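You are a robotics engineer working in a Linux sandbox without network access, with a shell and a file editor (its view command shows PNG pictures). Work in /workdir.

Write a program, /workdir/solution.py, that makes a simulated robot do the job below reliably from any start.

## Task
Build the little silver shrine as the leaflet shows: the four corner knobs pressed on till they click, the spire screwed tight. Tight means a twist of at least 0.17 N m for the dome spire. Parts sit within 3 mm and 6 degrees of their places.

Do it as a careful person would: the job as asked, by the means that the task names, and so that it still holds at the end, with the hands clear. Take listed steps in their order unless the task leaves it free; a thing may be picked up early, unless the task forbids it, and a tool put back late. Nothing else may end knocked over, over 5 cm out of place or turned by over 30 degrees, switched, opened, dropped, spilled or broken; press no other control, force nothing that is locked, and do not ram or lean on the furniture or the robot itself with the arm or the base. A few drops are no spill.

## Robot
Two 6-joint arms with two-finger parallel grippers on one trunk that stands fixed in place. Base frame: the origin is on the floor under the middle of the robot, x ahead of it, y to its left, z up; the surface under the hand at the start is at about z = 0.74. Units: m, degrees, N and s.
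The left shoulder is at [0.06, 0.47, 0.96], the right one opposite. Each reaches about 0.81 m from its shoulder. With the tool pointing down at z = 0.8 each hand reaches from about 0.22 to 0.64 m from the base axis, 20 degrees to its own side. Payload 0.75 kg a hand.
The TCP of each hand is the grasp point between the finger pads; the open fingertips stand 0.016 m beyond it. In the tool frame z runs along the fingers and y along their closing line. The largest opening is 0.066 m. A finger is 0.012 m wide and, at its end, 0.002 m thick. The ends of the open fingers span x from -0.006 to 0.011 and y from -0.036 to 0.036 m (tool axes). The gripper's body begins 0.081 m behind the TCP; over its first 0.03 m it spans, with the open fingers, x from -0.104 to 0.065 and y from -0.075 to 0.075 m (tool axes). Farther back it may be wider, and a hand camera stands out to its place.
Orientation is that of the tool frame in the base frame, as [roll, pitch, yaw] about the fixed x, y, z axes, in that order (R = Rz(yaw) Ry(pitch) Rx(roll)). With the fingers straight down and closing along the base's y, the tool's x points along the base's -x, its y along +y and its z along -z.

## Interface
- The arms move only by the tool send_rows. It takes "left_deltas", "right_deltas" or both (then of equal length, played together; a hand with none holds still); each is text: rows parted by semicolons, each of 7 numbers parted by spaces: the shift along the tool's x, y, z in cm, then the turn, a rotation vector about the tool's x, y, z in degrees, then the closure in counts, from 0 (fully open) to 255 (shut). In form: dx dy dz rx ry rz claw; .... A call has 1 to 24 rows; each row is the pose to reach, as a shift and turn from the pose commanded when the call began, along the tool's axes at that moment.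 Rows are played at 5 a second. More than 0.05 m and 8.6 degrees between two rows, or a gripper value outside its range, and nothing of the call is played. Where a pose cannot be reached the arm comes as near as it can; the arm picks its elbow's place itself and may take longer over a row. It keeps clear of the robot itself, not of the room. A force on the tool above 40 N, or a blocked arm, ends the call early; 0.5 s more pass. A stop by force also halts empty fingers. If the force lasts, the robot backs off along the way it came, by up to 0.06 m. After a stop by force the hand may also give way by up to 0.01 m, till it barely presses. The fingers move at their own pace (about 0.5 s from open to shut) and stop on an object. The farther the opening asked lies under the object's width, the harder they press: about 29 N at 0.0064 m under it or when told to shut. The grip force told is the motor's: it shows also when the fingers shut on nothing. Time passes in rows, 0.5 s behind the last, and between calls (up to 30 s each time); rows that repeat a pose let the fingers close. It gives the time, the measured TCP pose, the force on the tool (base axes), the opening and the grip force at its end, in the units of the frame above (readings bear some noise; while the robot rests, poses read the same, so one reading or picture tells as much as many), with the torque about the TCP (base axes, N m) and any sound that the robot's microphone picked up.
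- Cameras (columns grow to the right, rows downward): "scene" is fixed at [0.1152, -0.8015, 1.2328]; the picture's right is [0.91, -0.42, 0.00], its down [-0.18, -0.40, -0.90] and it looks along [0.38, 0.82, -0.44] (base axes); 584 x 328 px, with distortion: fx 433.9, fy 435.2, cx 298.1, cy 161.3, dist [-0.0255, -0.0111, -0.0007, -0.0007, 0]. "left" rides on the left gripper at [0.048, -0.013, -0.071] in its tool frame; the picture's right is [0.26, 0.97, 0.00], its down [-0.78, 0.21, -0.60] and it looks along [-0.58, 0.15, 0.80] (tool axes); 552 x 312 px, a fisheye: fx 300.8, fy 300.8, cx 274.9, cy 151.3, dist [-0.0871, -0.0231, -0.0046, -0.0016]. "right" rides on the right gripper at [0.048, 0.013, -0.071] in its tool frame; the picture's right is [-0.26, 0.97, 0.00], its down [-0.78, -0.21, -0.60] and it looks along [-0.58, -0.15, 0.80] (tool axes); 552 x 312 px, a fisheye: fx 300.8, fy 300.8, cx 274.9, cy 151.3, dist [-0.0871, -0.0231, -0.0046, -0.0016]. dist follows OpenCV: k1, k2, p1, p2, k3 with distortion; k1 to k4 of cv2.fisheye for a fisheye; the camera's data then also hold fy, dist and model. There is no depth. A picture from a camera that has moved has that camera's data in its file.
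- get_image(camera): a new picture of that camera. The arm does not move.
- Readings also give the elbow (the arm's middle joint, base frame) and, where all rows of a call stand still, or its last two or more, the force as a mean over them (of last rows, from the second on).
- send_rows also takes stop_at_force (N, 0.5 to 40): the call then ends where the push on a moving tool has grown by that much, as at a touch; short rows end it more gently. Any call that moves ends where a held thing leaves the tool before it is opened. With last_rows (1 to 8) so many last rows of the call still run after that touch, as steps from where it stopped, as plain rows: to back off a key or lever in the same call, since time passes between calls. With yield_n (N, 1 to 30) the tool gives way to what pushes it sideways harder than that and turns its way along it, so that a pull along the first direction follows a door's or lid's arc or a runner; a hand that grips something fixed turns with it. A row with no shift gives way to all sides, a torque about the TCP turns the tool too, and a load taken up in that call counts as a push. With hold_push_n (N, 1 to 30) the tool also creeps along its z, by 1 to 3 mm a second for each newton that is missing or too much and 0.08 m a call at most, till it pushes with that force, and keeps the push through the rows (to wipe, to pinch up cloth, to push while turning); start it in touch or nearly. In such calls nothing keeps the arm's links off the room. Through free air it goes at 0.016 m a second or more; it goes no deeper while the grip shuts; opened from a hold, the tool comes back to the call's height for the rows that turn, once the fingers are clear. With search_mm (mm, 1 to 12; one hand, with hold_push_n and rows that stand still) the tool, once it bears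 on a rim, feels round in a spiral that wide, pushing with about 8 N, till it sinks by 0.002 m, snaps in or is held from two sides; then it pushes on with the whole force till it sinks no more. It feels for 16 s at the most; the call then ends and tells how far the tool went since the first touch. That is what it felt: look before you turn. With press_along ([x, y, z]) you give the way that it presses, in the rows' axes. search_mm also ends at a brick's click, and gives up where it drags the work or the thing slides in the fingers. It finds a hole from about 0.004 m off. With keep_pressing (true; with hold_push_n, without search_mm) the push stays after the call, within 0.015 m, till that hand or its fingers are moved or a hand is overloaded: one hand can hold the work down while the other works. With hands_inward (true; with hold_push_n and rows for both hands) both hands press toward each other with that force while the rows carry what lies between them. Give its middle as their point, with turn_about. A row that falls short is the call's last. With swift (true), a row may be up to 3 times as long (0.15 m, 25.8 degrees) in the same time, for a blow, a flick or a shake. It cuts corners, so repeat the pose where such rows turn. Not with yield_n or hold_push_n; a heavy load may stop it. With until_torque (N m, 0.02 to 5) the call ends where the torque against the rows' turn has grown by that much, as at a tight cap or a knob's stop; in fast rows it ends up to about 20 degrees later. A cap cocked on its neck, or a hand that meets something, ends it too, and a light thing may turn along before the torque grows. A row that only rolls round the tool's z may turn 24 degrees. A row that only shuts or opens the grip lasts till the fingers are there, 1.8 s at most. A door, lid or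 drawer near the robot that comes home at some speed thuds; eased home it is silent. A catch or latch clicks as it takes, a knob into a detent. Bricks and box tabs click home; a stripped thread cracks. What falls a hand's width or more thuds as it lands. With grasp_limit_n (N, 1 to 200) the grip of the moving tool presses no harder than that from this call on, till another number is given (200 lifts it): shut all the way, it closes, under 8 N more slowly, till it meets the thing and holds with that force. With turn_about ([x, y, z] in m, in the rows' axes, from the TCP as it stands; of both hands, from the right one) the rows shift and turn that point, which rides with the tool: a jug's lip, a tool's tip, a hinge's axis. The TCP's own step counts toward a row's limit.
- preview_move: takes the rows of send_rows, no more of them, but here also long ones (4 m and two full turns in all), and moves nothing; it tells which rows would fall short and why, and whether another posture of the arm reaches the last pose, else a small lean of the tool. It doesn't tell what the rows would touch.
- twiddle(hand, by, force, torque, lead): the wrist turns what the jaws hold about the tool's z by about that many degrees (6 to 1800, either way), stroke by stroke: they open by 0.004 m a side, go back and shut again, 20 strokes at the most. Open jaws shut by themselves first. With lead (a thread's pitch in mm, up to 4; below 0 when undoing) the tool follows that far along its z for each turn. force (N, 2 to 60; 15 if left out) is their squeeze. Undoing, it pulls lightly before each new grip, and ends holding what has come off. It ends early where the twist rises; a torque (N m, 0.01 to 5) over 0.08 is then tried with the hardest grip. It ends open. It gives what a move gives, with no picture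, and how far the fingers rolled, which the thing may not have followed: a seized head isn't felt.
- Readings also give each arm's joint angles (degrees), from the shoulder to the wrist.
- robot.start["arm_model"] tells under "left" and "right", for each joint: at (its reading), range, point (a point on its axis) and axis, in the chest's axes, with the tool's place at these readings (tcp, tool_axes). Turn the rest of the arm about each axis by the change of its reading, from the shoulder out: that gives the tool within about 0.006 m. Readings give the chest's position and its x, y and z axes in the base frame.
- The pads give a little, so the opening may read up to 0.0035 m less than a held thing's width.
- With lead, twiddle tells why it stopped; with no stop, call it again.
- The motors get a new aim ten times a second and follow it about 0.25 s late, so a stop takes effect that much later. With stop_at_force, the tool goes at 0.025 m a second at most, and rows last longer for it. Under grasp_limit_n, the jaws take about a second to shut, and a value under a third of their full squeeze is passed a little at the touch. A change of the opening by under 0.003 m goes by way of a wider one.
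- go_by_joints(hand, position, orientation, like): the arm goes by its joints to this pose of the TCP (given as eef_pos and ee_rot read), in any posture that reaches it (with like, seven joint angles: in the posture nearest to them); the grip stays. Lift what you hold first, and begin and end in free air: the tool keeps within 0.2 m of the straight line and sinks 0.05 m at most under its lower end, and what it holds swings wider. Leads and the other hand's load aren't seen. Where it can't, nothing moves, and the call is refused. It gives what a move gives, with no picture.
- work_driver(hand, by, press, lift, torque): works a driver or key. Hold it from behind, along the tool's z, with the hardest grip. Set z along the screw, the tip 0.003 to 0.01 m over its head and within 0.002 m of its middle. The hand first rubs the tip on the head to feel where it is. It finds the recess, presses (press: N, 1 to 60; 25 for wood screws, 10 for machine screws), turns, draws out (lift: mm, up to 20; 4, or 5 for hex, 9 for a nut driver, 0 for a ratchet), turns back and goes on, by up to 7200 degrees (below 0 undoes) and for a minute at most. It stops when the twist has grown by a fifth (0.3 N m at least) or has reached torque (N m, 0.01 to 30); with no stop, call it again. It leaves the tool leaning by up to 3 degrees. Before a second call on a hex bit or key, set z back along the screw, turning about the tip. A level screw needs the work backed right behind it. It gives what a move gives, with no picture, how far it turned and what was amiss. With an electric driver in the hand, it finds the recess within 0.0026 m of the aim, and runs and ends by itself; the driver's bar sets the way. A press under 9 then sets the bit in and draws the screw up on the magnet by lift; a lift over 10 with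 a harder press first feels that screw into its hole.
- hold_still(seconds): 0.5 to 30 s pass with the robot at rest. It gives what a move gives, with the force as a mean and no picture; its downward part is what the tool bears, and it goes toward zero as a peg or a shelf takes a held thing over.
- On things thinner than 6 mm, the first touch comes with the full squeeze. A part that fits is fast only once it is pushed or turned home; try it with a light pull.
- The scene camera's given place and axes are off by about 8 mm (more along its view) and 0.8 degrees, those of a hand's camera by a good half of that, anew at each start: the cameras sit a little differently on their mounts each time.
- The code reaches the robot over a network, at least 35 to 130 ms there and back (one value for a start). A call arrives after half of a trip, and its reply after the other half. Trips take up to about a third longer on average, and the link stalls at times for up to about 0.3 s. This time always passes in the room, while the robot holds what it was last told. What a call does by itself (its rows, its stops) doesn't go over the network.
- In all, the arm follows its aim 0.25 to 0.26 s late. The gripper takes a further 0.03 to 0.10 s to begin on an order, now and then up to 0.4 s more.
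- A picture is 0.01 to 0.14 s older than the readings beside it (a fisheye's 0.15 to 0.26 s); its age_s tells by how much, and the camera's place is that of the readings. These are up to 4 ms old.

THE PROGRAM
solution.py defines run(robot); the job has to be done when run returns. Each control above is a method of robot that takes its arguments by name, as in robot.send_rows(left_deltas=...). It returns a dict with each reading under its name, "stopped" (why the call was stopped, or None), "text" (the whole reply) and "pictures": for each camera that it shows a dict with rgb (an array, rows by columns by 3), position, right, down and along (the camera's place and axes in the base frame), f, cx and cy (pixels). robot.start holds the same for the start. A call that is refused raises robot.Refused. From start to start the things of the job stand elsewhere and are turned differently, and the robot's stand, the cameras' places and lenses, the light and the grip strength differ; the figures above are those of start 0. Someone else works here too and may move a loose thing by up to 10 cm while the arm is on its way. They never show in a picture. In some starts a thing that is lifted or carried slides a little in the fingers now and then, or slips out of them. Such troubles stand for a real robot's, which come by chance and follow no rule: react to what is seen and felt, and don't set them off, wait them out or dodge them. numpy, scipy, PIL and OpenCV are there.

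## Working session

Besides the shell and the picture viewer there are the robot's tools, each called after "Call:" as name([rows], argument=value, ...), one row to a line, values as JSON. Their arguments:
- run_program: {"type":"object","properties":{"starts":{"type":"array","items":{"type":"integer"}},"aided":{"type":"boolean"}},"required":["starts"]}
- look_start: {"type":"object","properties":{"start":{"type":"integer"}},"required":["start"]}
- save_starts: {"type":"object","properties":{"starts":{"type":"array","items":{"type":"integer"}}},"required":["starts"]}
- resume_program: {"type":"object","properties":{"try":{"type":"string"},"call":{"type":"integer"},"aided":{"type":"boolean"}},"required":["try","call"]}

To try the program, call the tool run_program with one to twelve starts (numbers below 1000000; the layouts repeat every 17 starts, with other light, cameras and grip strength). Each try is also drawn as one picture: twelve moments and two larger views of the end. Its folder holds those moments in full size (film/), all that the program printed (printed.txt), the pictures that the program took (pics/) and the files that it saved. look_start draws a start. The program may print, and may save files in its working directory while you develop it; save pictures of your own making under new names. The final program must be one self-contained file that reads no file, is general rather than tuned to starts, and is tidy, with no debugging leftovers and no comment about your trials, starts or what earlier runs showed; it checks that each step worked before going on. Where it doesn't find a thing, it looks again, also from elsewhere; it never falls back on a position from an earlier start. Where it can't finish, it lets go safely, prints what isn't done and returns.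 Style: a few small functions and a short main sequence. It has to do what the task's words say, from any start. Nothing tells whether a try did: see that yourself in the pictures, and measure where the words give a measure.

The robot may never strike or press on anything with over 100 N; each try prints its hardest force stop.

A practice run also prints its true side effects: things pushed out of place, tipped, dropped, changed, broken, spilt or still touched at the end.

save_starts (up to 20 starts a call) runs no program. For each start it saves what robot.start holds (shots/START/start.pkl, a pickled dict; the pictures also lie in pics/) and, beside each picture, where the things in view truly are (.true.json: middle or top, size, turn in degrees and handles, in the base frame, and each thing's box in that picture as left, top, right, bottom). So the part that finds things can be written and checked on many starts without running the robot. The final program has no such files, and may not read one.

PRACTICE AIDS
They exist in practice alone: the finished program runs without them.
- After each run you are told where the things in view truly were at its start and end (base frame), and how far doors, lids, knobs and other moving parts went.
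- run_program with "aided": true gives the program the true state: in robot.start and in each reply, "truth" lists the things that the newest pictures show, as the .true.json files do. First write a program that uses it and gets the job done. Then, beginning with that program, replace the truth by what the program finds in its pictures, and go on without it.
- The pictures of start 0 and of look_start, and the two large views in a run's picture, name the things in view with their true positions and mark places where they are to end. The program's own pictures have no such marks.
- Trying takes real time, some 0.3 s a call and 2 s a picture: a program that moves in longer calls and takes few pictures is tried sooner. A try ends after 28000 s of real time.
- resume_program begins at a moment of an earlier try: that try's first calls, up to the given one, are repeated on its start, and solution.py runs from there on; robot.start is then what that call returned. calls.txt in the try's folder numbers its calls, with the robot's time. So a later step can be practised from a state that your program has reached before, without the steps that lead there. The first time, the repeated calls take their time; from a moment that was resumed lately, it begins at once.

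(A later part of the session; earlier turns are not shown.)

```bash
cd /workdir && cat mkres.py x_e.py; cut -c1-300 x_res.py | head -30; for s in 43 44 45 47 21 22; do echo "--- $s"; awk '/== screw/{f=1} f' runs/018_start$s/dev.txt | grep -E "roll|#|shut|centre_on" | sed 's/the commanded pose.*one//; s/  */ /g' | cut -c1-150 | awk '/regrip/{exit} {print}' | head -32; done
```

```text
# mkres.py try call -> x_res.py: resumed(robot) gives a Bench in the state of the last checkpoint at or before that call
import sys,pickle,numpy as np
L=pickle.load(open(f'runs/{sys.argv[1]}/log.pkl','rb'));n=int(sys.argv[2])
def plain(x):
    if isinstance(x,dict):return {k:plain(v) for k,v in x.items()}
    if isinstance(x,(list,tuple)):return [plain(v) for v in x]
    if isinstance(x,(np.ndarray,np.generic)):return x.tolist()
    return x
c=[l for l in L if l['call']=='tag' and 'state' in l and l['n']<=n][-1]
start={k:v for k,v in L[0]['reply'].items() if k not in('pictures','truth','text')}
claw={'right':0,'left':0}
for l in L:
    if l['n']<=n and l['call']=='send_rows':
        for s in claw:
            if s+'_deltas' in l['args']:claw[s]=int(l['args'][s+'_deltas'].split()[-1])
print('checkpoint',c.get('label'),c['n'],claw)
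open('x_res.py','w').write(f'''RES = {plain(dict(state=c['state'],start=start,claw=claw,n=n))!r}
def resumed(robot):
    tap = Tap(robot); tap.start = dict(RES['start'], pictures={{}}); LOG[0]['reply'] = tap.start; STATE['n'] = RES['n']
    bench = Bench(tap); restore(bench, RES['state']); reply = tap.hold_still(seconds=0.5)
    for a in bench.arms:
        a.note(reply); a.claw = RES['claw'][a.side]
        if RES['state']['n'] != RES['n']: a.aim = None
    return bench
def run(robot):
    try: experiment(resumed(robot))
    except Exception: say(traceback.format_exc()); print(traceback.format_exc()[-300:])
    finally: say('END t=%.0f' % STATE['t']); pickle.dump(LOG, open('log.pkl', 'wb'))
''')
def jump(arm, aim, like=True):
    pose = arm.forward(aim); angles = Rotation.from_matrix(pose[:3, :3]).as_euler("xyz", degrees=True)
    kw = dict(like=(np.insert(aim * [-1 if arm.side == 'left' else 1, 1, 1, 1, 1, 1], 2, 0) / DEG).tolist()) if like else {}
    arm.note(arm.robot.go_by_joints(hand=arm.side, position=pose[:3, 3].tolist(), orientation=angles.tolist(), **kw)); arm.aim = aim
def experiment(b):
    arm = b.arms[0]
    for place in ([0.45, -0.3, 0.96], [0.6, -0.3, 0.9]):
        travel(b, arm, shift(place) @ pointing_down(0.6))
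        say('posture', arm.q/DEG, STATE['reply']['right_joint angles'])
        for mode in ('rows', 'like'):
            for j, steps in ((4, np.r_[1:8, 6:-1:-1] * 0.15), (2, np.r_[1:8, 6:-1:-1] * 0.15), (1, [0.7, -0.5, 0.7, -0.5, 1.5, 2.5])):
                base = arm.leaning(0); jump(arm, base); q0 = arm.q; out = []
                for s in steps:
                    aim = base + s * DEG * np.eye(6)[j]
                    if mode == 'rows': arm.play([aim])
                    else: jump(arm, aim)
                    out.append((arm.q - q0) / DEG)
                out = np.array(out)
                say(mode, j, 't', STATE['t'], out[:, j] if j != 1 else out[:, [1, 2, 4]].T.ravel())
RES = {'state': {'n': 102, 'parts': [['plinth', [[0.00448015737559164, 0.9999775145018096, -0.004989857780845951, 0.4455613641951242], [-0.9999843808358132, 0.004496751016837639, 0.003319234054357045, -0.15210112406395876], [0.0033415975677756516, 0.00497490915250802, 0.9999820418410618, 0.751208584
def resumed(robot):
    tap = Tap(robot); tap.start = dict(RES['start'], pictures={}); LOG[0]['reply'] = tap.start; STATE['n'] = RES['n']
    bench = Bench(tap); restore(bench, RES['state']); reply = tap.hold_still(seconds=0.5)
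    for a in bench.arms:
        a.note(reply); a.claw = RES['claw'][a.side]
        if RES['state']['n'] != RES['n']: a.aim = None
    return bench
def run(robot):
    try: experiment(resumed(robot))
    except Exception: say(traceback.format_exc()); print(traceback.format_exc()[-300:])
    finally: say('END t=%.0f' % STATE['t']); pickle.dump(LOG, open('log.pkl', 'wb'))
--- 43
[656] roll 87.8 [447.43 -94.73 977.87] [10.5 9.5 4.1] [-0.18 0.14 0.04] open 41.3 {}
[658] centre_on_spire spire 0.75 1.00 [ 0.15 -1.84 -1.66 0.13 0.06 0.01]
[659] roll -87.6 [447.03 -94.73 977.75] [9.3 7.7 4. ] [-0.05 0.12 0. ] open 41.3 {}
[661] centre_on_spire spire 0.82 1.00 [-0.94 0.29 -2.02 0.04 -0.2 0.01]
[673] # send_rows None ['heard: pop']
[673] shut 24.0 [-1.11 -1.48 0.67 -0.52 0.58 0.19] [-0.2 -0.2 -0.3]
[675] roll 87.3 [444.45 -94.78 956.78] [-10.8 -9.5 -0.1] [ 0.34 -0.37 0.01] open 24.0 {'until_torque': 0.08}
[678] roll -87.5 [444.99 -97. 956.67] [-0.7 -0.9 -1.4] [-0.04 -0.01 -0.04] open 40.8 {}
[682] roll 87.5 [444.15 -94.68 955.98] [-2.8 -2.2 4.5] [ 0.12 -0.03 0.06] open 23.8 {'until_torque': 0.08}
[685] roll -87.5 [445.38 -96.49 956.58] [-3.8 -3.8 -1.4] [ 0.2 -0.12 0.02] open 40.7 {}
[689] roll 87.3 [443.65 -94.8 955.15] [-10.2 -8.3 -0.1] [ 0.39 -0.37 0.02] open 22.9 {'until_torque': 0.08}
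[692] roll -87.4 [445.18 -96.7 955.56] [-5.2 -4.5 -3.1] [ 0.08 -0.12 0.02] open 40.8 {}
[696] roll 87.4 [443.83 -94.5 954.63] [-0.6 0.5 6.8] [0.04 0.16 0.04] open 22.8 {'until_torque': 0.08}
[699] roll -87.9 [445.16 -96.09 954.27] [ 0.6 1.2 -0.3] [ 0.05 -0.04 -0.02] open 40.9 {}
[703] roll 87.4 [444.23 -94.39 953.54] [-5.6 -3.7 3.9] [ 0.15 -0.15 0.06] open 22.8 {'until_torque': 0.08}
[706] roll -87.6 [445.17 -96.61 952.74] [0.8 2.5 0. ] [-0.18 0.15 0.02] open 41.0 {}
[710] roll 87.6 [443.33 -94.92 952.08] [-3.4 -1.7 3.7] [0.13 0. 0.02] open 22.8 {'until_torque': 0.08}
[713] roll -87.6 [444.06 -96.82 950.5 ] [4.1 5.5 1.6] [-0.14 0.13 0.03] open 41.0 {}
[717] # send_rows stopped in row 11 (right hand): the torque grew by the amount asked; []
[717] roll -9.2 [444.35 -96.02 950.19] [7.4 7.8 7.8] [-0.24 0.12 -0.04] open 23.1 {'until_torque': 0.08}
[721] roll -87.7 [445.15 -95.9 950.13] [-2.9 -2.8 -1.9] [ 0.14 -0.15 -0.03] open 41.2 {}
[725] roll -22.9 [444.45 -96.31 950.1 ] [-4. -4.7 13.4] [ 0.16 -0.1 0.14] open 23.1 {'until_torque': 0.2}
[728] roll -87.5 [444.65 -96.42 949. ] [-4.9 -3.9 -2.2] [ 0.21 -0.11 -0.02] open 41.1 {}
[732] roll -23.0 [444.35 -96. 949.82] [-0.4 -0.9 16.7] [ 0.17 -0.18 0.18] open 23.0 {'until_torque': 0.2}
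[735] roll -87.4 [444.56 -96.71 947.32] [7.2 7.1 0.7] [-0.04 0.05 0. ] open 41.2 {}
[739] roll -23.0 [444.36 -96.41 949.81] [ 3.1 2.8 17.1] [0. 0.13 0.19] open 22.8 {'until_torque': 0.2}
[742] roll -87.3 [445.05 -96.2 951.14] [-8. -8. -4.9] [ 0.18 -0.14 -0.03] open 41.4 {}
[746] roll -22.7 [444.65 -96.21 950.22] [-0.4 -0.3 18.9] [0.05 0.02 0.06] open 23.0 {'until_torque': 0.2}
[749] roll -87.3 [444.76 -96.3 949.53] [ 0.2 0.5 -1.6] [ 0.13 -0.1 0.03] open 40.8 {}
[753] # send_rows stopped in row 14 (right hand): the torque grew by the amount asked; []
[753] roll -50.0 [444.87 -96.91 949.63] [-3. -2.3 -0.3] [ 0.12 0.06 -0.06] open 23.4 {'until_torque': 0.2}
[770] shut 14.8 [-1.26 -0.39 -4.97 -0.12 0.5 0.01] [13.7 11.6 3.7]
--- 44
[652] roll 88.1 [ 336.46 -188.34 978.63] [2.2 2.7 1.6] [-0.16 0.17 -0.02] open 40.9 {}
[654] centre_on_spire spire 0.78 1.00 [ 0.35 -1.13 -0.91 0.19 0.02 0.04]
[655] roll -87.2 [ 336.54 -187.94 978.51] [3.1 2.2 0.6] [0. 0.06 0.01] open 40.9 {}
[657] centre_on_spire spire 0.88 1.00 [-0.63 1.07 -0.66 -0.13 -0.1 0.01]
[667] shut 22.7 [ 0.91 0.23 -0.26 -0.64 -0. 0.14] [ 1.1 1.9 -0.3]
[669] roll 87.5 [ 336.71 -186.86 955.9 ] [0.6 2.2 6.7] [-0.07 0.28 0.06] open 22.7 {'until_torque': 0.08}
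[672] roll -87.2 [ 338. -187.25 955.89] [3.3 3. 0.6] [ 0.01 0.11 -0.02] open 40.5 {}
[676] roll 87.5 [ 336.41 -187.47 955.32] [-2.8 -2.3 1.7] [0.04 0.09 0.04] open 23.0 {'until_torque': 0.08}
[679] roll -87.1 [ 338.39 -187.96 955.9 ] [ 1.5 1.4 -0.3] [ 0.08 -0.01 -0.01] open 41.0 {}
[683] roll 87.3 [ 336.7 -186.86 955.19] [0.1 2.3 4.3] [-0.24 0.26 0.03] open 23.3 {'until_torque': 0.08}
[686] roll -87.7 [ 337.3 -188.16 955.72] [-0.2 0.2 -1.5] [ 0.08 -0.01 -0.04] open 41.0 {}
[690] roll 87.6 [ 336.89 -187.77 954.61] [-2.2 -2.2 1.5] [0.06 0.09 0.04] open 23.7 {'until_torque': 0.08}
[693] roll -87.4 [ 337.3 -187.86 955.12] [ 1.6 2. -1.3] [ 0.12 0.01 -0.04] open 40.5 {}
[697] roll 87.6 [ 336.7 -187.26 954.81] [-0.5 0.2 2.9] [-0.15 0.13 0.06] open 23.9 {'until_torque': 0.08}
[700] roll -87.4 [ 337.19 -187.76 955.2 ] [ 1.3 2.1 -0.4] [-0.09 0.07 0.01] open 40.9 {}
[704] roll 87.7 [ 336.6 -187.47 954.62] [-0.2 1.2 3.3] [-0.17 0.23 0.07] open 23.6 {'until_torque': 0.08}
[707] roll -87.7 [ 337.09 -187.77 955.21] [ 0.4 1.5 -1.2] [-0.01 0.03 0. ] open 40.9 {}
[711] roll 87.7 [ 336.69 -187.47 954.21] [-1.7 -1. 1.9] [ 0.01 -0.03 0.03] open 23.3 {'until_torque': 0.08}
[714] roll -87.3 [ 337.59 -188.27 955.02] [-0.3 -0.1 -1.6] [ 0.1 -0.03 0. ] open 40.6 {}
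[718] roll 87.5 [ 336.27 -186.97 953.68] [-1.4 -0.8 1.9] [ 0.25 -0.14 0.01] open 23.2 {'until_torque': 0.08}
[721] roll -88.0 [ 337.07 -187.67 954.4 ] [0.7 2.5 0. ] [-0.04 0.06 -0.03] open 40.9 {}
[725] # send_rows stopped in row 7 (right hand): the torque grew by the amount asked; []
[725] roll -43.7 [ 337.29 -187.76 953.92] [-0.4 -0.4 1.7] [ 0.04 -0.04 -0.19] open 22.8 {'until_torque': 0.08}
[729] roll -87.6 [ 336.7 -187.57 954.92] [ 0.9 -0.3 -0.6] [-0.09 0.07 0.01] open 40.8 {}
[733] # send_rows stopped in row 4 (right hand): the torque grew by the amount asked; []
[733] roll -80.9 [ 337.19 -187.87 954.32] [-1.8 -1.4 -0.4] [-0.02 -0.29 -0.06] open 23.2 {'until_torque': 0.2}
--- 45
[712] roll 88.1 [ 382.71 -154.2 977.23] [-0.7 -1. -1.7] [ 0.1 -0.03 0. ] open 41.2 {}
[714] centre_on_spire spire 0.90 1.00 [-0.68 -0.29 -0.88 -0.17 0.43 -0.04]
[715] roll -87.1 [ 382.62 -154.29 977.54] [2. 1.9 0.7] [-0.06 0.12 0.03] open 41.2 {}
[717] centre_on_spire spire 0.85 1.00 [-1.47 1.9 -0.22 -0.24 -0.2 0.01]
[723] shut 23.1 [ 0.77 2.04 -0.92 -0.53 0.26 0.03] [2.7 3.4 2.6]
[725] roll 87.6 [ 382.29 -152.73 956.23] [-3.8 -5.4 3.3] [ 0.23 -0.11 0.04] open 23.1 {'until_torque': 0.08}
[728] roll -87.3 [ 382.41 -151.55 956.02] [ 1. 0.8 -0.3] [ 0.02 -0.08 0. ] open 41.2 {}
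[730] # send_rows None ['heard: pop']
[732] roll 87.5 [ 382.59 -152.44 955.43] [-3.8 -4.8 5.3] [ 0.14 -0.01 0.04] open 23.1 {'until_torque': 0.08}
[735] roll -87.2 [ 382.2 -151.65 955.12] [ 0.2 0. -0.9] [ 0.1 -0.12 0.03] open 41.3 {}
[739] roll 87.7 [ 382.58 -152.65 954.64] [-1.8 -1.5 6.2] [ 0.15 -0.03 0.03] open 23.7 {'until_torque': 0.08}
[742] roll -87.2 [ 382.2 -151.36 954.53] [-0.5 -0.8 -1.2] [ 0.08 -0.09 0.01] open 40.3 {}
[746] roll 87.6 [ 382.58 -151.96 953.63] [ 0.1 -1.9 8.1] [0.06 0.11 0.05] open 23.7 {'until_torque': 0.08}
[749] roll -87.7 [ 382.09 -151.66 953.94] [-0.6 -0.3 -1. ] [ 0.01 -0.05 -0.02] open 41.1 {}
[753] roll 88.0 [ 382.58 -151.97 953.32] [-0.3 -1.6 7.7] [0.06 0.14 0.01] open 23.9 {'until_torque': 0.08}
[756] roll -87.4 [ 382.09 -151.75 953.36] [-3.9 -4.6 -2.6] [ 0.17 -0.12 0.02] open 40.8 {}
[760] roll 87.7 [ 382.58 -151.67 952.94] [ 2.9 1.7 15.4] [-0.09 0.21 0. ] open 23.7 {'until_torque': 0.08}
[763] roll -87.2 [ 382.38 -151.56 952.85] [-1.4 -1.2 -1.2] [0.01 0. 0. ] open 40.7 {}
[767] roll 87.7 [ 382.17 -151.67 951.95] [ 1. -0.2 10.3] [-0.09 0.24 0.01] open 22.9 {'until_torque': 0.08}
[770] roll -87.3 [ 381.78 -151.65 952.18] [-0.1 0.7 0.1] [-0.05 0.1 -0.02] open 41.0 {}
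[774] roll 87.7 [ 382.07 -151.48 951.55] [-5.1 -5.2 5. ] [ 0.31 -0.21 0.04] open 23.0 {'until_torque': 0.08}
[777] roll -87.1 [ 381.67 -151.17 951.56] [1.5 1.2 1.2] [-0.05 0.15 0. ] open 40.7 {}
[781] # send_rows stopped in row 7 (right hand): the torque grew by the amount asked; []
[781] roll -49.3 [ 382.07 -151.18 951.35] [-1.9 -2.4 0.7] [ 0.1 -0.21 -0.12] open 23.2 {'until_torque': 0.08}
[785] roll -87.5 [ 381.96 -151.97 950.57] [4.4 4.3 1.5] [-0.1 0.13 0. ] open 41.0 {}
[789] # send_rows stopped in row 4 (right hand): the torque grew by the amount asked; []
[789] roll -80.1 [ 382.16 -152.37 950.18] [2.8 3.5 5.1] [-0.31 0.13 -0.06] open 23.1 {'until_torque': 0.2}
[809] shut 14.2 [ 0.69 -0.92 0.34 -0.81 1.04 0.6 ] [2.3 1.8 0.5]
[830] shut 14.4 [-0.38 -0.35 -1.9 -0.9 0.76 0.39] [1.9 3.7 1.6]
[846] shut 14.3 [ 0.64 -0.69 -0.64 -1.18 1.04 -0.04] [ 0.9 0.7 -0.2]
[864] # send_rows None ['heard: snap']
[864] shut 14.5 [ 1.64 0.12 0.9 -0.46 0.51 -0.07] [6.3 5.9 3.4]
--- 47
[691] roll 88.0 [ 414.84 -162.29 979.47] [-4.7 -3.8 -3.4] [ 0.21 -0.12 0. ] open 40.9 {}
[693] centre_on_spire spire 0.86 1.00 [ 0.95 -0.52 -2.08 0.07 0.15 -0.06]
[694] roll -87.3 [ 415.74 -162.69 979.55] [0.9 1.4 0.7] [-0.14 0.21 0.02] open 40.9 {}
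[696] centre_on_spire spire 0.80 1.00 [-0.06 1.8 -1.76 -0.17 0.02 0.03]
[705] shut 23.2 [ 1.68 -1.3 -0.44 -0.78 0.4 -0.11] [2.6 2.6 0. ]
[707] roll 87.4 [ 415.81 -160.25 956.34] [-3.2 0.7 6.2] [-0.1 0.22 0.02] open 23.0 {'until_torque': 0.08}
[710] roll -87.5 [ 417.93 -162.56 956.8 ] [ 0. -0.1 -1.2] [ 0.01 -0.03 0.01] open 40.8 {}
[714] # send_rows None ['heard: pop']
[714] roll 87.3 [ 415.6 -159.45 956.54] [-2.1 0.4 6.3] [-0.12 0.16 0.01] open 23.2 {'until_torque': 0.08}
[717] roll -87.2 [ 418.74 -162.87 956.59] [ 1.2 1.1 -0.9] [ 0.15 -0.07 0.02] open 41.0 {}
[721] roll 87.5 [ 415.61 -159.45 956.07] [-6.4 -2.7 4. ] [ 0.24 -0.12 0.07] open 23.7 {'until_torque': 0.08}
[724] roll -87.7 [ 418.14 -162.66 956.3 ] [4.8 3.5 0.7] [-0.01 0.08 -0.01] open 40.5 {}
[728] roll 87.6 [ 415.5 -159.75 955.84] [-5.7 -2.2 1.8] [0.26 0.03 0.05] open 23.4 {'until_torque': 0.08}
[731] roll -87.1 [ 417.22 -162.76 956.07] [-2.5 -1.4 -1.4] [ 0.04 -0.04 -0.05] open 41.3 {}
[733] # send_rows None ['heard: pop']
[735] roll 87.5 [ 416.22 -160.46 955.44] [1.6 2.6 6.4] [-0.05 0.28 0.07] open 23.3 {'until_torque': 0.08}
[738] roll -87.4 [ 418.65 -162.77 955.5 ] [ 0.8 2.3 -0.5] [ 0.06 -0.08 -0.01] open 40.4 {}
[742] roll 87.4 [ 416. -160.56 954.7 ] [-2. 0.4 4.5] [-0.07 0.16 0.01] open 23.1 {'until_torque': 0.08}
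[745] roll -87.7 [ 418.23 -162.68 954.68] [4.3 3.2 1.2] [-0.04 0.04 -0.02] open 41.0 {}
[749] roll 87.5 [ 416.61 -160.77 954.4 ] [-0.1 1.8 7.4] [-0.02 0.24 0.05] open 23.1 {'until_torque': 0.08}
[752] roll -87.6 [ 417.62 -162.27 954.58] [ 0.5 0.8 -0.4] [-0.03 -0.01 -0.03] open 41.1 {}
[756] roll 87.6 [ 416.59 -160.97 953.88] [-3.4 -1.9 3.3] [0.12 0.03 0.05] open 23.0 {'until_torque': 0.08}
[759] roll -87.7 [ 418.02 -161.97 954.07] [5.7 5.2 2. ] [-0.14 0.16 -0.01] open 41.1 {}
[763] # send_rows stopped in row 7 (right hand): the torque grew by the amount asked; []
[763] roll -47.4 [ 417.91 -162.47 953.94] [-5.2 -4.2 -0.3] [ 0.19 -0.24 -0.13] open 23.2 {'until_torque': 0.08}
[767] roll -87.4 [ 417.71 -162.08 953.86] [4. 3.9 1.7] [-0.1 0.2 -0.03] open 41.5 {}
[771] # send_rows stopped in row 4 (right hand): the torque grew by the amount asked; []
[771] roll -79.0 [ 417.69 -161.98 953.13] [0.5 0.3 1.6] [ 0.02 -0.03 -0.07] open 23.0 {'until_torque': 0.2}
[791] # send_rows None ['heard: snap']
[791] shut 14.8 [-0.21 0.32 -1.5 -0.71 0.78 -0.14] [-2.2 -1.4 0.5]
[811] shut 14.9 [ 1.27 -0.45 1.18 -0.38 0.8 0.12] [ 1.3 1.1 -0.3]
[829] shut 14.5 [ 0.26 -0.31 -2.2 -0.86 0.57 0.06] [ 1.4 1.8 -0.9]
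--- 21
[692] roll 87.7 [ 447.46 -151.79 979.35] [3.4 2.9 0.7] [-0.04 0.08 0.03] open 41.0 {}
[694] centre_on_spire spire 0.75 1.00 [-1.34 -1.39 -2.45 0.12 -0.05 -0.02]
[695] roll -87.6 [ 447.36 -152.19 978.54] [5.9 4.7 1. ] [-0.12 0.18 0.01] open 41.0 {}
[697] centre_on_spire spire 0.80 1.00 [-2.3 1.15 -1.34 -0.15 -0.02 -0.02]
[710] shut 22.7 [ 1.51 0.88 -1.73 0.82 1.53 -0.11] [8.5 6.6 6.5]
[712] roll 87.2 [ 446.83 -150.3 953.72] [-0.6 0.9 8.4] [ 0.05 -0.18 0.03] open 22.9 {'until_torque': 0.08}
[715] roll -88.2 [ 447.05 -150.81 954.01] [3.4 3. 1. ] [-0.02 0.06 0.01] open 40.9 {}
[719] roll 87.3 [ 446.11 -149.69 953. ] [3. 4.2 8.1] [-0.07 -0.02 0.06] open 23.0 {'until_torque': 0.08}
[722] roll -87.7 [ 446.44 -151.41 953.08] [ 0.2 0.3 -1.1] [ 0.02 -0.11 -0.04] open 41.1 {}
[726] roll 87.2 [ 445.72 -149.81 952.18] [-1.2 1.7 5.1] [ 0.05 -0.02 0.03] open 22.8 {'until_torque': 0.08}
[729] roll -87.7 [ 446.73 -150.51 952.5 ] [6.7 5.9 2.2] [-0.09 0.2 0. ] open 40.8 {}
[733] roll 87.4 [ 446.31 -149.7 951.37] [3.3 2.9 8.3] [-0.01 0.01 0.07] open 22.8 {'until_torque': 0.08}
[736] roll -87.4 [ 446.82 -150.41 951.38] [6.5 3.9 1.8] [-0.1 0.21 0. ] open 40.7 {}
[740] roll 87.4 [ 446.1 -149.7 950.07] [2. 1.9 5.6] [0.02 0.07 0.09] open 22.9 {'until_torque': 0.08}
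[743] roll -87.8 [ 447.13 -151.62 950.46] [ 1.8 0.9 -0.4] [ 0.08 -0.03 -0.01] open 40.8 {}
[747] roll 87.4 [ 445.8 -149.51 949.65] [2.2 3.4 6.7] [-0.15 0.02 0.03] open 22.9 {'until_torque': 0.08}
[750] roll -87.5 [ 446.13 -151.02 949.84] [-0.6 0. -1.4] [-0.01 0.03 0. ] open 40.8 {}
[754] # send_rows stopped in row 21 (right hand): the torque grew by the amount asked; []
[754] roll 62.0 [ 446.01 -149.92 949.14] [3.7 3.2 4.7] [-0.23 0.04 -0.04] open 22.7 {'until_torque': 0.08}
[758] roll -87.5 [ 446.7 -150.6 949.64] [5.3 3.5 0.3] [-0.14 0.18 0.01] open 40.9 {}
[762] roll -22.4 [ 446.2 -150.89 949.13] [-0.3 1.3 16.5] [ 0. -0.13 0.06] open 23.1 {'until_torque': 0.2}
[765] roll -87.4 [ 445.6 -150.8 948.42] [-2.4 -1.4 -1.9] [-0.02 -0.03 0.01] open 40.8 {}
[769] roll -22.7 [ 446.3 -150.99 948.74] [ 6.3 3.7 20.5] [-0.1 0.17 0.18] open 23.3 {'until_torque': 0.2}
[772] roll -87.7 [ 445.3 -151.1 949.03] [-5.7 -3.7 -3.7] [ 0.11 -0.14 -0.05] open 41.0 {}
[776] roll -23.1 [ 446.01 -151.41 948.81] [-1.1 -1. 14.5] [ 0.02 -0.04 0.16] open 22.9 {'until_torque': 0.2}
[779] roll -87.6 [ 446.8 -150.6 948.25] [ 0.1 0.3 -3.1] [ 0.09 -0.16 0.01] open 41.1 {}
[783] # send_rows stopped in row 4 (right hand): the torque grew by the amount asked; []
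[783] roll -81.0 [ 446.6 -150.7 948.44] [-0.7 0.6 2. ] [-0.08 -0.13 -0.06] open 24.0 {'until_torque': 0.2}
--- 22
[749] roll 87.8 [ 393.13 -178.12 977.98] [-0.1 0. -1. ] [-0.02 0.05 -0.02] open 41.2 {}
[751] centre_on_spire spire 0.84 1.00 [ 0.85 -1.16 -0.74 0. 0.35 -0.04]
[752] roll -87.8 [ 392.63 -177.51 978.68] [-2.7 -4.3 -4.1] [ 0.13 -0.16 0. ] open 41.2 {}
[754] centre_on_spire spire 0.87 1.00 [-0.52 1.1 -1.03 -0.17 0.19 -0.01]
[763] shut 23.5 [ 0. -0.15 -2.13 -0.08 0.08 0.07] [-1.3 -0.5 0.1]
[765] roll 87.5 [ 394.52 -176.36 954.24] [0.3 0.5 9.1] [-0.09 0.1 0.01] open 23.5 {'until_torque': 0.08}
[768] roll -87.5 [ 393.63 -176.76 953.65] [-0.3 0.1 -1.8] [ 0.08 -0.14 0.01] open 40.8 {}
[772] roll 87.7 [ 394.02 -176.36 953.13] [1.7 0.6 8. ] [-0.22 0.29 0.04] open 23.9 {'until_torque': 0.08}
[775] roll -87.4 [ 393.42 -176.97 952.83] [-1.8 -1.2 -2.8] [ 0.1 -0.11 0.03] open 40.8 {}
[779] roll 87.5 [ 393.53 -177.18 952.73] [-3.5 -2.7 1.9] [-0.1 -0.02 0.04] open 23.8 {'until_torque': 0.08}
[782] roll -87.5 [ 393.73 -177.16 952.95] [ 0.9 0.6 -0.5] [-0.08 -0.02 -0.01] open 41.0 {}
[786] roll 87.3 [ 393.63 -176.96 952.64] [-5.4 -5.5 -0.2] [ 0.03 -0.17 0.03] open 23.8 {'until_torque': 0.08}
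[789] roll -87.3 [ 394.11 -176.66 951.84] [2.9 2.2 0.1] [-0.01 -0.01 -0.02] open 40.7 {}
[793] roll 87.5 [ 393.21 -175.76 951.32] [1.8 2.2 8.2] [-0.19 0.21 0.03] open 22.9 {'until_torque': 0.08}
[796] roll -87.5 [ 393.21 -176.27 951.72] [ 0.1 0. -1.7] [ 0.15 -0.08 0. ] open 41.0 {}
[800] roll 87.4 [ 394.12 -177.39 951.32] [-0.5 -0.6 4.8] [-0.2 0.01 0.08] open 23.0 {'until_torque': 0.08}
[803] roll -87.2 [ 394.11 -176.87 951.63] [3.3 3.7 0.2] [ 0.02 0.01 -0.04] open 40.9 {}
[807] roll 87.2 [ 393.71 -176.99 951.01] [-3.6 -2.8 0.3] [ 0.07 -0.17 0.06] open 23.1 {'until_torque': 0.08}
[810] roll -87.2 [ 393.81 -177.18 951.43] [ 1.2 1. -1.4] [ 0.04 -0.03 0.06] open 41.2 {}
[814] roll 87.6 [ 393.91 -176.88 951.02] [1.7 2.1 9. ] [-0.18 0.28 0.07] open 23.5 {'until_torque': 0.08}
[817] roll -87.5 [ 393.81 -177.49 951.32] [-1. -1. -2.1] [ 0.1 -0.09 -0.04] open 40.6 {}
[821] # send_rows stopped in row 8 (right hand): the torque grew by the amount asked; []
[821] roll -35.9 [ 393.62 -177.39 951.42] [2. 2.6 2.5] [-0.06 0.15 -0.15] open 23.5 {'until_torque': 0.08}
[825] roll -87.7 [ 393.32 -177.09 952.01] [-0.2 -1. -2. ] [ 0.08 -0.06 0.03] open 40.9 {}
[829] # send_rows stopped in row 7 (right hand): the torque grew by the amount asked; []
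[829] roll -70.8 [ 393.62 -176.98 951.61] [2.6 2.7 2.6] [-0.11 0.08 -0.01] open 22.9 {'until_torque': 0.2}
```

```bash
cd /workdir && cat > w1.py <<'E'
import sys,pickle,numpy as np
np.set_printoptions(precision=2,suppress=True,linewidth=200)
L=pickle.load(open(f'runs/{sys.argv[1]}/log.pkl','rb'));a,b=int(sys.argv[2]),int(sys.argv[3])
for l in L:
    if l['call']!='tag' and a<=l['n']<=b:
        r=l['reply'];T={}
        for t in r.get('truth',[]):T.setdefault(t['name'].split()[-1],[]).append(t)
        f=lambda k:' '.join('%s y%s t%s'%(t['centre'],t['yaw'],t['tilt']) for t in T.get(k,[])[:1])
        print(l['n'],l['call'][:6],r.get('right_joint angles',[0])[-1],r.get('right_eef_pos'),r.get('right_contact_force'),r.get('right_wrist_torque',[0])[-1],r.get('right_gripper_width'),r.get('heard') or '', 'S',f('spire'),'R',f('roof'), (r.get('stopped') or '')[:18])
E
python3 w1.py 018_start43 700 756; python3 -c "
import pickle
L=pickle.load(open('runs/018_start43/log.pkl','rb'))
l=[l for l in L if l['call']=='send_rows' and l['n']==725][0];print(l['reply']['text'][:1500]);print(l['reply'].keys())"
```

```text
700 send_r -88.1 [0.4423, -0.104, 0.9548] [-2.7, -2.3, -1.5] -0.03 0.0409  S [0.441, -0.098, 0.961] y-98.0 t0 R [0.441, -0.098, 0.911] y11.0 t0 
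701 send_r -88.1 [0.4424, -0.104, 0.9549] [-0.5, -0.5, 0.3] 0.03 0.0233  S [0.441, -0.098, 0.961] y-99.0 t0 R [0.441, -0.098, 0.911] y11.0 t0 
702 send_r -88.1 [0.4426, -0.1039, 0.9549] [-3.5, -3.1, 5.9] -0.02 0.0233  S [0.441, -0.098, 0.961] y-99.0 t0 R [0.441, -0.098, 0.911] y11.0 t0 
703 send_r 87.3 [0.4413, -0.1023, 0.9539] [-5.6, -3.7, 3.9] 0.06 0.0228  S [0.441, -0.098, 0.961] y83.0 t0 R [0.441, -0.098, 0.911] y11.0 t0 
704 send_r 87.4 [0.4411, -0.1027, 0.9542] [-8.1, -8.0, -0.2] -0.03 0.0228  S [0.441, -0.099, 0.961] y83.0 t0 R [0.441, -0.099, 0.911] y11.0 t0 
705 send_r 87.4 [0.4411, -0.1029, 0.9543] [-4.6, -5.4, -2.7] -0.03 0.041  S [0.441, -0.098, 0.961] y83.0 t0 R [0.441, -0.098, 0.911] y11.0 t0 
706 send_r -87.7 [0.4422, -0.1045, 0.9531] [0.8, 2.5, 0.0] 0.02 0.041  S [0.441, -0.098, 0.961] y83.0 t0 R [0.441, -0.098, 0.911] y11.0 t0 
707 send_r -88.1 [0.4423, -0.1045, 0.9532] [2.2, 3.0, 0.6] 0.02 0.041  S [0.441, -0.098, 0.961] y83.0 t0 R [0.441, -0.098, 0.911] y11.0 t0 
708 send_r -88.1 [0.4425, -0.1045, 0.9534] [-5.1, -3.5, -0.7] -0.02 0.0234  S [0.44, -0.098, 0.961] y83.0 t0 R [0.44, -0.098, 0.911] y11.0 t0 
709 send_r -88.1 [0.4427, -0.1044, 0.9532] [-3.1, -2.2, 4.0] -0.01 0.0234  S [0.441, -0.098, 0.961] y83.0 t0 R [0.441, -0.098, 0.911] y11.0 t0 
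710 send_r 87.5 [0.4404, -0.1028, 0.9525] [-3.4, -1.7, 3.7] 0.02 0.0228  S [0.441, -0.099, 0.96] y-95.0 t0 R [0.441, -0.099, 0.911] y11.0 t0 
711 send_r 87.6 [0.441, -0.1026, 0.9524] [6.6, 6.9, 2.1] 0.0 0.0228  S [0.441, -0.099, 0.96] y-96.0 t0 R [0.441, -0.099, 0.911] y11.0 t0 
712 send_r 87.6 [0.4411, -0.1027, 0.9526] [-4.1, -5.2, -2.1] -0.03 0.041  S [0.441, -0.098, 0.96] y-95.0 t0 R [0.441, -0.098, 0.911] y11.0 t0 
713 send_r -87.6 [0.4411, -0.1047, 0.9509] [4.1, 5.5, 1.6] 0.03 0.041  S [0.441, -0.098, 0.96] y-95.0 t0 R [0.441, -0.098, 0.911] y11.0 t0 
714 send_r -88.1 [0.4418, -0.1044, 0.951] [7.4, 7.9, 2.9] -0.03 0.041  S [0.441, -0.098, 0.96] y-95.0 t0 R [0.441, -0.098, 0.911] y11.0 t0 
715 send_r -88.1 [0.4417, -0.1045, 0.9513] [-3.0, -3.1, -0.5] 0.02 0.0236  S [0.44, -0.099, 0.96] y-96.0 t0 R [0.44, -0.099, 0.911] y11.0 t0 
716 send_r -88.1 [0.4422, -0.1041, 0.951] [-3.4, -3.3, 3.4] -0.02 0.0236  S [0.44, -0.098, 0.96] y-96.0 t0 R [0.44, -0.098, 0.911] y11.0 t0 
717 send_r -9.3 [0.4414, -0.1039, 0.9506] [7.4, 7.8, 7.8] -0.04 0.0231  S [0.441, -0.098, 0.96] y-177.0 t0 R [0.441, -0.098, 0.911] y11.0 t0 stopped in row 11 
718 go_by_ -9.4 [0.4413, -0.104, 0.9507] [-3.2, -2.2, -0.4] -0.04 0.0231  S [0.441, -0.098, 0.96] y-177.0 t0 R [0.441, -0.098, 0.911] y11.0 t0 
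719 send_r -9.4 [0.4413, -0.1041, 0.9507] [7.5, 6.4, 3.3] 0.01 0.0231  S [0.441, -0.098, 0.96] y-177.0 t0 R [0.441, -0.098, 0.911] y11.0 t0 
720 send_r -9.4 [0.4418, -0.1043, 0.9505] [7.2, 6.9, 2.3] 0.0 0.0412  S [0.441, -0.098, 0.96] y-177.0 t0 R [0.441, -0.098, 0.911] y11.0 t0 
721 send_r -87.7 [0.4422, -0.1038, 0.9505] [-2.9, -2.8, -1.9] -0.03 0.0412  S [0.441, -0.098, 0.96] y-177.0 t0 R [0.441, -0.098, 0.911] y11.0 t0 
722 send_r -87.9 [0.4419, -0.104, 0.9507] [-3.2, -3.1, -2.7] -0.02 0.0412  S [0.441, -0.098, 0.96] y-177.0 t0 R [0.441, -0.098, 0.911] y11.0 t0 
723 send_r -87.9 [0.4419, -0.1039, 0.951] [-4.2, -3.4, -0.3] 0.04 0.0231  S [0.44, -0.098, 0.96] y-177.0 t0 R [0.44, -0.098, 0.911] y11.0 t0 
724 send_r -87.9 [0.4424, -0.1038, 0.951] [-5.3, -5.9, 12.0] 0.0 0.0231  S [0.441, -0.098, 0.96] y-177.0 t0 R [0.441, -0.098, 0.911] y11.0 t0 
725 send_r -22.8 [0.4415, -0.1042, 0.9505] [-4.0, -4.7, 13.4] 0.14 0.0231  S [0.441, -0.098, 0.96] y119.0 t0 R [0.441, -0.098, 0.911] y11.0 t0 
726 send_r -22.8 [0.4416, -0.104, 0.9504] [-1.2, 0.4, 0.0] 0.02 0.0231  S [0.441, -0.098, 0.96] y118.0 t0 R [0.441, -0.098, 0.911] y11.0 t0 
727 send_r -22.8 [0.4424, -0.104, 0.9501] [5.7, 5.1, 0.1] -0.01 0.0411  S [0.441, -0.098, 0.96] y118.0 t0 R [0.441, -0.098, 0.911] y11.0 t0 
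728 send_r -87.5 [0.4417, -0.1043, 0.9494] [-4.9, -3.9, -2.2] -0.02 0.0411  S [0.441, -0.098, 0.96] y118.0 t0 R [0.441, -0.098, 0.911] y11.0 t0 
729 send_r -87.9 [0.4416, -0.1044, 0.9497] [-4.3, -4.0, -4.3] 0.01 0.0411  S [0.441, -0.098, 0.96] y118.0 t0 R [0.441, -0.098, 0.911] y11.0 t0 
730 send_r -88.0 [0.4419, -0.1039, 0.9502] [-1.9, -1.7, -0.6] 0.02 0.023  S [0.44, -0.098, 0.96] y115.0 t0 R [0.44, -0.098, 0.911] y10.0 t0 
731 send_r -88.2 [0.4422, -0.104, 0.9501] [9.0, 8.2, 21.2] 0.07 0.023  S [0.44, -0.098, 0.96] y115.0 t0 R [0.441, -0.098, 0.911] y11.0 t0 
732 send_r -23.1 [0.4414, -0.1039, 0.9502] [-0.4, -0.9, 16.7] 0.18 0.023  S [0.441, -0.098, 0.959] y50.0 t0 R [0.441, -0.098, 0.911] y11.0 t0 
733 send_r -23.0 [0.4414, -0.1039, 0.9502] [1.0, 2.3, -0.6] 0.02 0.023  S [0.441, -0.098, 0.959] y50.0 t0 R [0.441, -0.098, 0.911] y11.0 t0 
734 send_r -23.1 [0.4413, -0.104, 0.9504] [0.9, 1.1, -1.1] 0.0 0.0412  S [0.441, -0.098, 0.959] y50.0 t0 R [0.441, -0.098, 0.911] y11.0 t0 
735 send_r -87.4 [0.4416, -0.1046, 0.9477] [7.2, 7.1, 0.7] 0.0 0.0412  S [0.441, -0.098, 0.959] y50.0 t0 R [0.441, -0.098, 0.911] y11.0 t0 
736 send_r -87.7 [0.4415, -0.1046, 0.9477] [7.4, 6.8, 1.9] -0.03 0.0412  S [0.441, -0.098, 0.959] y50.0 t0 R [0.441, -0.098, 0.911] y11.0 t0 
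737 send_r -88.0 [0.4415, -0.1045, 0.9508] [-0.8, -0.9, -0.3] 0.02 0.0228  S [0.44, -0.099, 0.96] y44.0 t0 R [0.439, -0.099, 0.911] y11.0 t0 
738 send_r -88.0 [0.4416, -0.1045, 0.9506] [-3.9, -4.3, 9.0] 0.01 0.0228  S [0.44, -0.098, 0.96] y44.0 t0 R [0.44, -0.098, 0.911] y11.0 t0 
739 send_r -23.1 [0.4414, -0.1043, 0.9502] [3.1, 2.8, 17.1] 0.19 0.0228  S [0.441, -0.098, 0.959] y-22.0 t0 R [0.441, -0.098, 0.911] y11.0 t0 
740 send_r -23.0 [0.4406, -0.1045, 0.9514] [-12.9, -13.1, -10.5] 0.0 0.0228  S [0.441, -0.098, 0.96] y-23.0 t0 R [0.441, -0.098, 0.912] y10.0 t0 
741 send_r -23.0 [0.4422, -0.1033, 0.9512] [8.3, 8.1, 3.2] 0.01 0.0414  S [0.441, -0.098, 0.959] y-22.0 t0 R [0.441, -0.098, 0.911] y11.0 t0 
742 send_r -87.4 [0.4421, -0.1041, 0.9515] [-8.0, -8.0, -4.9] -0.03 0.0414  S [0.441, -0.098, 0.959] y-22.0 t0 R [0.441, -0.098, 0.911] y11.0 t0 
743 send_r -87.9 [0.4421, -0.1041, 0.9519] [-7.0, -6.8, -3.3] -0.02 0.0414  S [0.441, -0.098, 0.959] y-22.0 t0 R [0.441, -0.098, 0.911] y11.0 t0 
744 send_r -87.9 [0.4421, -0.1038, 0.9525] [-6.0, -6.2, 0.0] 0.0 0.0234  S [0.44, -0.098, 0.959] y-26.0 t0 R [0.44, -0.098, 0.911] y11.0 t0 
745 send_r -87.9 [0.4431, -0.1039, 0.9521] [3.8, 2.8, 20.2] 0.02 0.0234  S [0.441, -0.098, 0.959] y-26.0 t0 R [0.441, -0.098, 0.911] y11.0 t0 
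746 send_r -22.7 [0.4417, -0.1041, 0.9506] [-0.4, -0.3, 18.9] 0.06 0.023  S [0.441, -0.098, 0.959] y-94.0 t0 R [0.441, -0.098, 0.911] y11.0 t0 
747 send_r -22.5 [0.4416, -0.104, 0.9507] [0.2, 0.1, -1.0] -0.02 0.023  S [0.441, -0.098, 0.959] y-94.0 t0 R [0.441, -0.098, 0.911] y11.0 t0 
748 send_r -22.5 [0.4417, -0.1041, 0.9508] [-0.2, 0.6, -0.4] -0.02 0.0408  S [0.441, -0.098, 0.959] y-94.0 t0 R [0.441, -0.098, 0.911] y11.0 t0 
749 send_r -87.4 [0.4418, -0.1042, 0.9499] [0.2, 0.5, -1.6] 0.03 0.0408  S [0.441, -0.098, 0.959] y-94.0 t0 R [0.441, -0.098, 0.911] y11.0 t0 
750 send_r -87.7 [0.4418, -0.1042, 0.95] [-0.5, -0.5, -1.2] -0.03 0.0408  S [0.441, -0.098, 0.959] y-94.0 t0 R [0.441, -0.098, 0.911] y11.0 t0 
751 send_r -88.1 [0.4419, -0.1042, 0.9503] [-1.9, -1.9, -0.9] -0.03 0.0234  S [0.44, -0.098, 0.959] y-94.0 t0 R [0.44, -0.098, 0.911] y11.0 t0 
752 send_r -88.3 [0.4427, -0.1041, 0.9502] [4.9, 6.0, 17.8] 0.02 0.0234  S [0.441, -0.098, 0.959] y-94.0 t0 R [0.441, -0.098, 0.911] y11.0 t0 
753 send_r -50.1 [0.4419, -0.1048, 0.95] [-3.0, -2.3, -0.3] -0.06 0.0234  S [0.441, -0.098, 0.959] y-134.0 t0 R [0.441, -0.098, 0.911] y11.0 t0 stopped in row 14 
754 go_by_ -50.1 [0.4418, -0.1048, 0.95] [-1.9, -1.2, 0.0] -0.02 0.0234  S [0.441, -0.098, 0.959] y-134.0 t0 R [0.441, -0.098, 0.911] y11.0 t0 
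755 send_r -50.1 [0.4416, -0.1049, 0.9502] [3.7, 2.7, 0.5] 0.03 0.0234  S [0.44, -0.098, 0.959] y-135.0 t0 R [0.441, -0.098, 0.911] y11.0 t0 
756 send_r -50.1 [0.4416, -0.1048, 0.9505] [-6.6, -6.9, -4.8] -0.01 0.0411  S [0.441, -0.098, 0.959] y-134.0 t0 R [0.441, -0.098, 0.911] y11.0 t0 
time_s: 1146.0
left_eef_pos: [0.2695, 0.4102, 1.0582]
left_ee_rot: [-176.1, 0.9, -178.3]
left_contact_force: [-1.2, 0.9, -1.4]
left_wrist_torque: [-0.01, 0.01, 0.02]
left_gripper_width: 0.0659
left_grasp_force: 0.1
left_joint angles: [12.7, -28.1, 0.0, 117.2, 3.6, 89.1, 14.3]
left_elbow: [-0.0267, 0.4874, 1.252]
right_eef_pos: [0.4415, -0.1042, 0.9505]
right_ee_rot: [177.1, -2.3, -113.9]
right_contact_force: [-4.0, -4.7, 13.4]
right_wrist_torque: [0.16, -0.1, 0.14]
right_gripper_width: 0.0231
right_grasp_force: 33.9
right_joint angles: [43.2, 40.5, 0.0, 49.3, 1.8, 93.4, -22.8]
right_elbow: [0.2338, -0.308, 1.1478]
right joints allow a turn about the tool's z of: [190.0, -150.0]
chest position: [-0.0001, -0.0001, 0.96]
chest axes: [[1.0, 0.0, 0.0002], [0.0, 1.0, 0.0], [-0.0002, 0.0, 1.0]]
dict_keys(['stopped', 'text', 'time_s', 'left_eef_pos', 'left_ee_rot', 'left_contact_force', 'left_wrist_torque', 'left_gripper_width', 'left_grasp_force', 'left_joint angles', 'left_elbow', 'right_eef_pos', 'right_ee_rot', 'right_contact_force', 'right_wrist_torque', 'right_gripper_width', 'right_grasp_force', 'right_joint angles', 'right_elbow', "right joints allow a turn about the tool's z of", 'chest position', 'chest axes', 'truth', 'pictures'])
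```

```bash
cd /workdir && cat > w2.py <<'E'
import sys,pickle,glob,numpy as np
for run in sorted(sum([glob.glob(f'runs/{a}*/log.pkl') for a in sys.argv[1:]],[])):
    L=pickle.load(open(run,'rb'));on=False;last=None;tot=0;out=[];pops=0
    for l in L:
        if l['call']=='tag':
            if l.get('label')=='screw':on=True
            continue
        if not on:continue
        r=l['reply'];S=[t for t in r.get('truth',[]) if 'spire' in t['name']];R=[t for t in r.get('truth',[]) if 'roof' in t['name']]
        if not S:continue
        y=S[0]['yaw']-(R[0]['yaw'] if R else 0)*0;q=r.get('right_joint angles',[0])[-1]
        if last is not None:
            d=-(y-last[0]);dq=(q-last[1]) if r.get('right_gripper_width',1)<.03 and l['call']!='get_image' else 0
            tot+=(d-dq+180)%360-180+dq
        if l['call']!='get_image':last=(y,q)
        elif last:last=(y,last[1])
        if 'until_torque' in l.get('args',{}):
            out.append('%d%s/%d(%.2f,%.0f,z%.0f)'%(tot,'*' if r['stopped'] else '',round(S[0]['centre'][2]*1000)-900,r['right_wrist_torque'][2],r['right_contact_force'][2],r['right_eef_pos'][2]*1000-900))
    if out:print(run.split('/')[1],' '.join(out))
E
python3 w2.py 018 016 015 014
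```

```text
016_start12 172/63(0.02,2,z54) 346/62(0.05,5,z52) 523/62(0.02,12,z51) 702/61(0.01,7,z50) 882/61(0.08,6,z49) 1062/60(0.10,9,z48) 1106*/60(-0.12,5,z48) 1171/60(0.16,18,z47) 1237/60(0.14,14,z47) 1303/59(0.16,14,z47) 1368/59(0.12,20,z47) 1433/59(0.12,17,z47) 1451*/59(-0.12,4,z47)
016_start15 177/62(0.06,1,z57) 354/62(0.05,6,z56) 530/62(0.07,4,z56) 705/61(0.08,2,z55) 878/61(0.03,1,z54) 1051/60(0.00,7,z54) 1228/60(0.08,1,z53) 1406/59(0.06,3,z53) 1461*/59(-0.06,1,z53) 1465*/59(0.00,2,z50)
016_start3 177/63(0.06,4,z56) 357/62(0.02,2,z56) 536/62(0.03,5,z55) 716/61(0.02,-0,z53) 895/61(0.02,4,z53) 1076/60(0.03,7,z52) 1256/60(0.03,5,z51) 1436/59(0.07,6,z50) 1462*/59(-0.16,0,z51) 1466*/59(-0.09,3,z50)
018_start21 181/63(0.03,8,z53) 359/62(0.06,8,z52) 539/62(0.03,5,z52) 720/61(0.07,8,z51) 900/60(0.09,6,z50) 1079/60(0.03,7,z49) 1234*/60(-0.04,5,z49) 1297/59(0.06,16,z49) 1365/59(0.18,20,z48) 1434/59(0.16,14,z48) 1441*/59(-0.06,2,z48)
018_start22 176/62(0.01,9,z54) 352/62(0.04,8,z53) 527/62(0.04,2,z53) 702/61(0.03,-0,z53) 874/61(0.03,8,z51) 1049/60(0.08,5,z51) 1225/60(0.06,0,z51) 1401/59(0.07,9,z51) 1453*/59(-0.15,2,z51) 1467*/59(-0.01,3,z52)
018_start34 178/63(0.03,4,z56) 354/62(0.04,4,z55) 528/62(0.02,5,z54) 702/61(0.03,1,z54) 877/61(0.03,5,z53) 1054/60(0.05,4,z52) 1231/60(0.02,4,z52) 1410/60(0.03,6,z52) 1438*/59(-0.10,4,z52) 1452*/59(-0.05,3,z52)
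018_start35 175/63(0.05,6,z55) 351/63(0.02,4,z55) 523/62(0.03,0,z56) 692/62(0.04,6,z56) 868/62(0.07,5,z56) 1042/61(0.04,6,z56) 1215/61(0.06,2,z57) 1387/60(0.06,7,z58) 1471*/60(0.01,-0,z58) 1470*/59(-0.02,0,z55)
018_start42 176/63(0.06,9,z55) 351/62(0.02,14,z55) 525/62(0.02,9,z55) 696/61(0.07,12,z54) 873/61(0.05,2,z54) 1052/60(0.06,6,z53) 1231/60(0.01,0,z51) 1349*/59(-0.06,0,z50) 1413/59(0.13,16,z49) 1451*/59(-0.09,3,z49)
018_start43 176/63(0.01,-0,z57) 350/62(0.06,4,z56) 518/62(0.02,-0,z56) 694/61(0.04,7,z55) 873/61(0.06,4,z54) 1051/60(0.02,4,z52) 1133*/60(-0.04,8,z51) 1197/60(0.14,13,z50) 1266/59(0.18,17,z50) 1338/59(0.19,17,z50) 1410/59(0.06,19,z51) 1450*/59(-0.06,-0,z50)
018_start44 176/62(0.06,7,z56) 353/62(0.04,2,z55) 529/62(0.03,4,z55) 705/61(0.04,2,z54) 881/61(0.06,3,z55) 1056/60(0.07,3,z54) 1231/60(0.03,2,z54) 1405/59(0.01,2,z54) 1449*/59(-0.19,2,z54) 1452*/59(-0.06,-0,z54)
018_start45 177/63(0.04,3,z54) 354/62(0.04,5,z54) 530/62(0.03,6,z53) 705/61(0.05,8,z52) 881/61(0.01,8,z51) 1055/60(0.00,15,z51) 1226/60(0.01,10,z50) 1402/59(0.04,5,z50) 1445*/59(-0.12,1,z49) 1452*/59(-0.06,5,z48)
018_start47 176/63(0.02,6,z55) 353/62(0.01,6,z56) 528/62(0.07,4,z55) 703/61(0.05,2,z55) 876/61(0.07,6,z54) 1050/60(0.01,4,z54) 1225/60(0.05,7,z53) 1403/59(0.05,3,z53) 1446*/59(-0.13,-0,z53) 1453*/59(-0.07,2,z52)
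```

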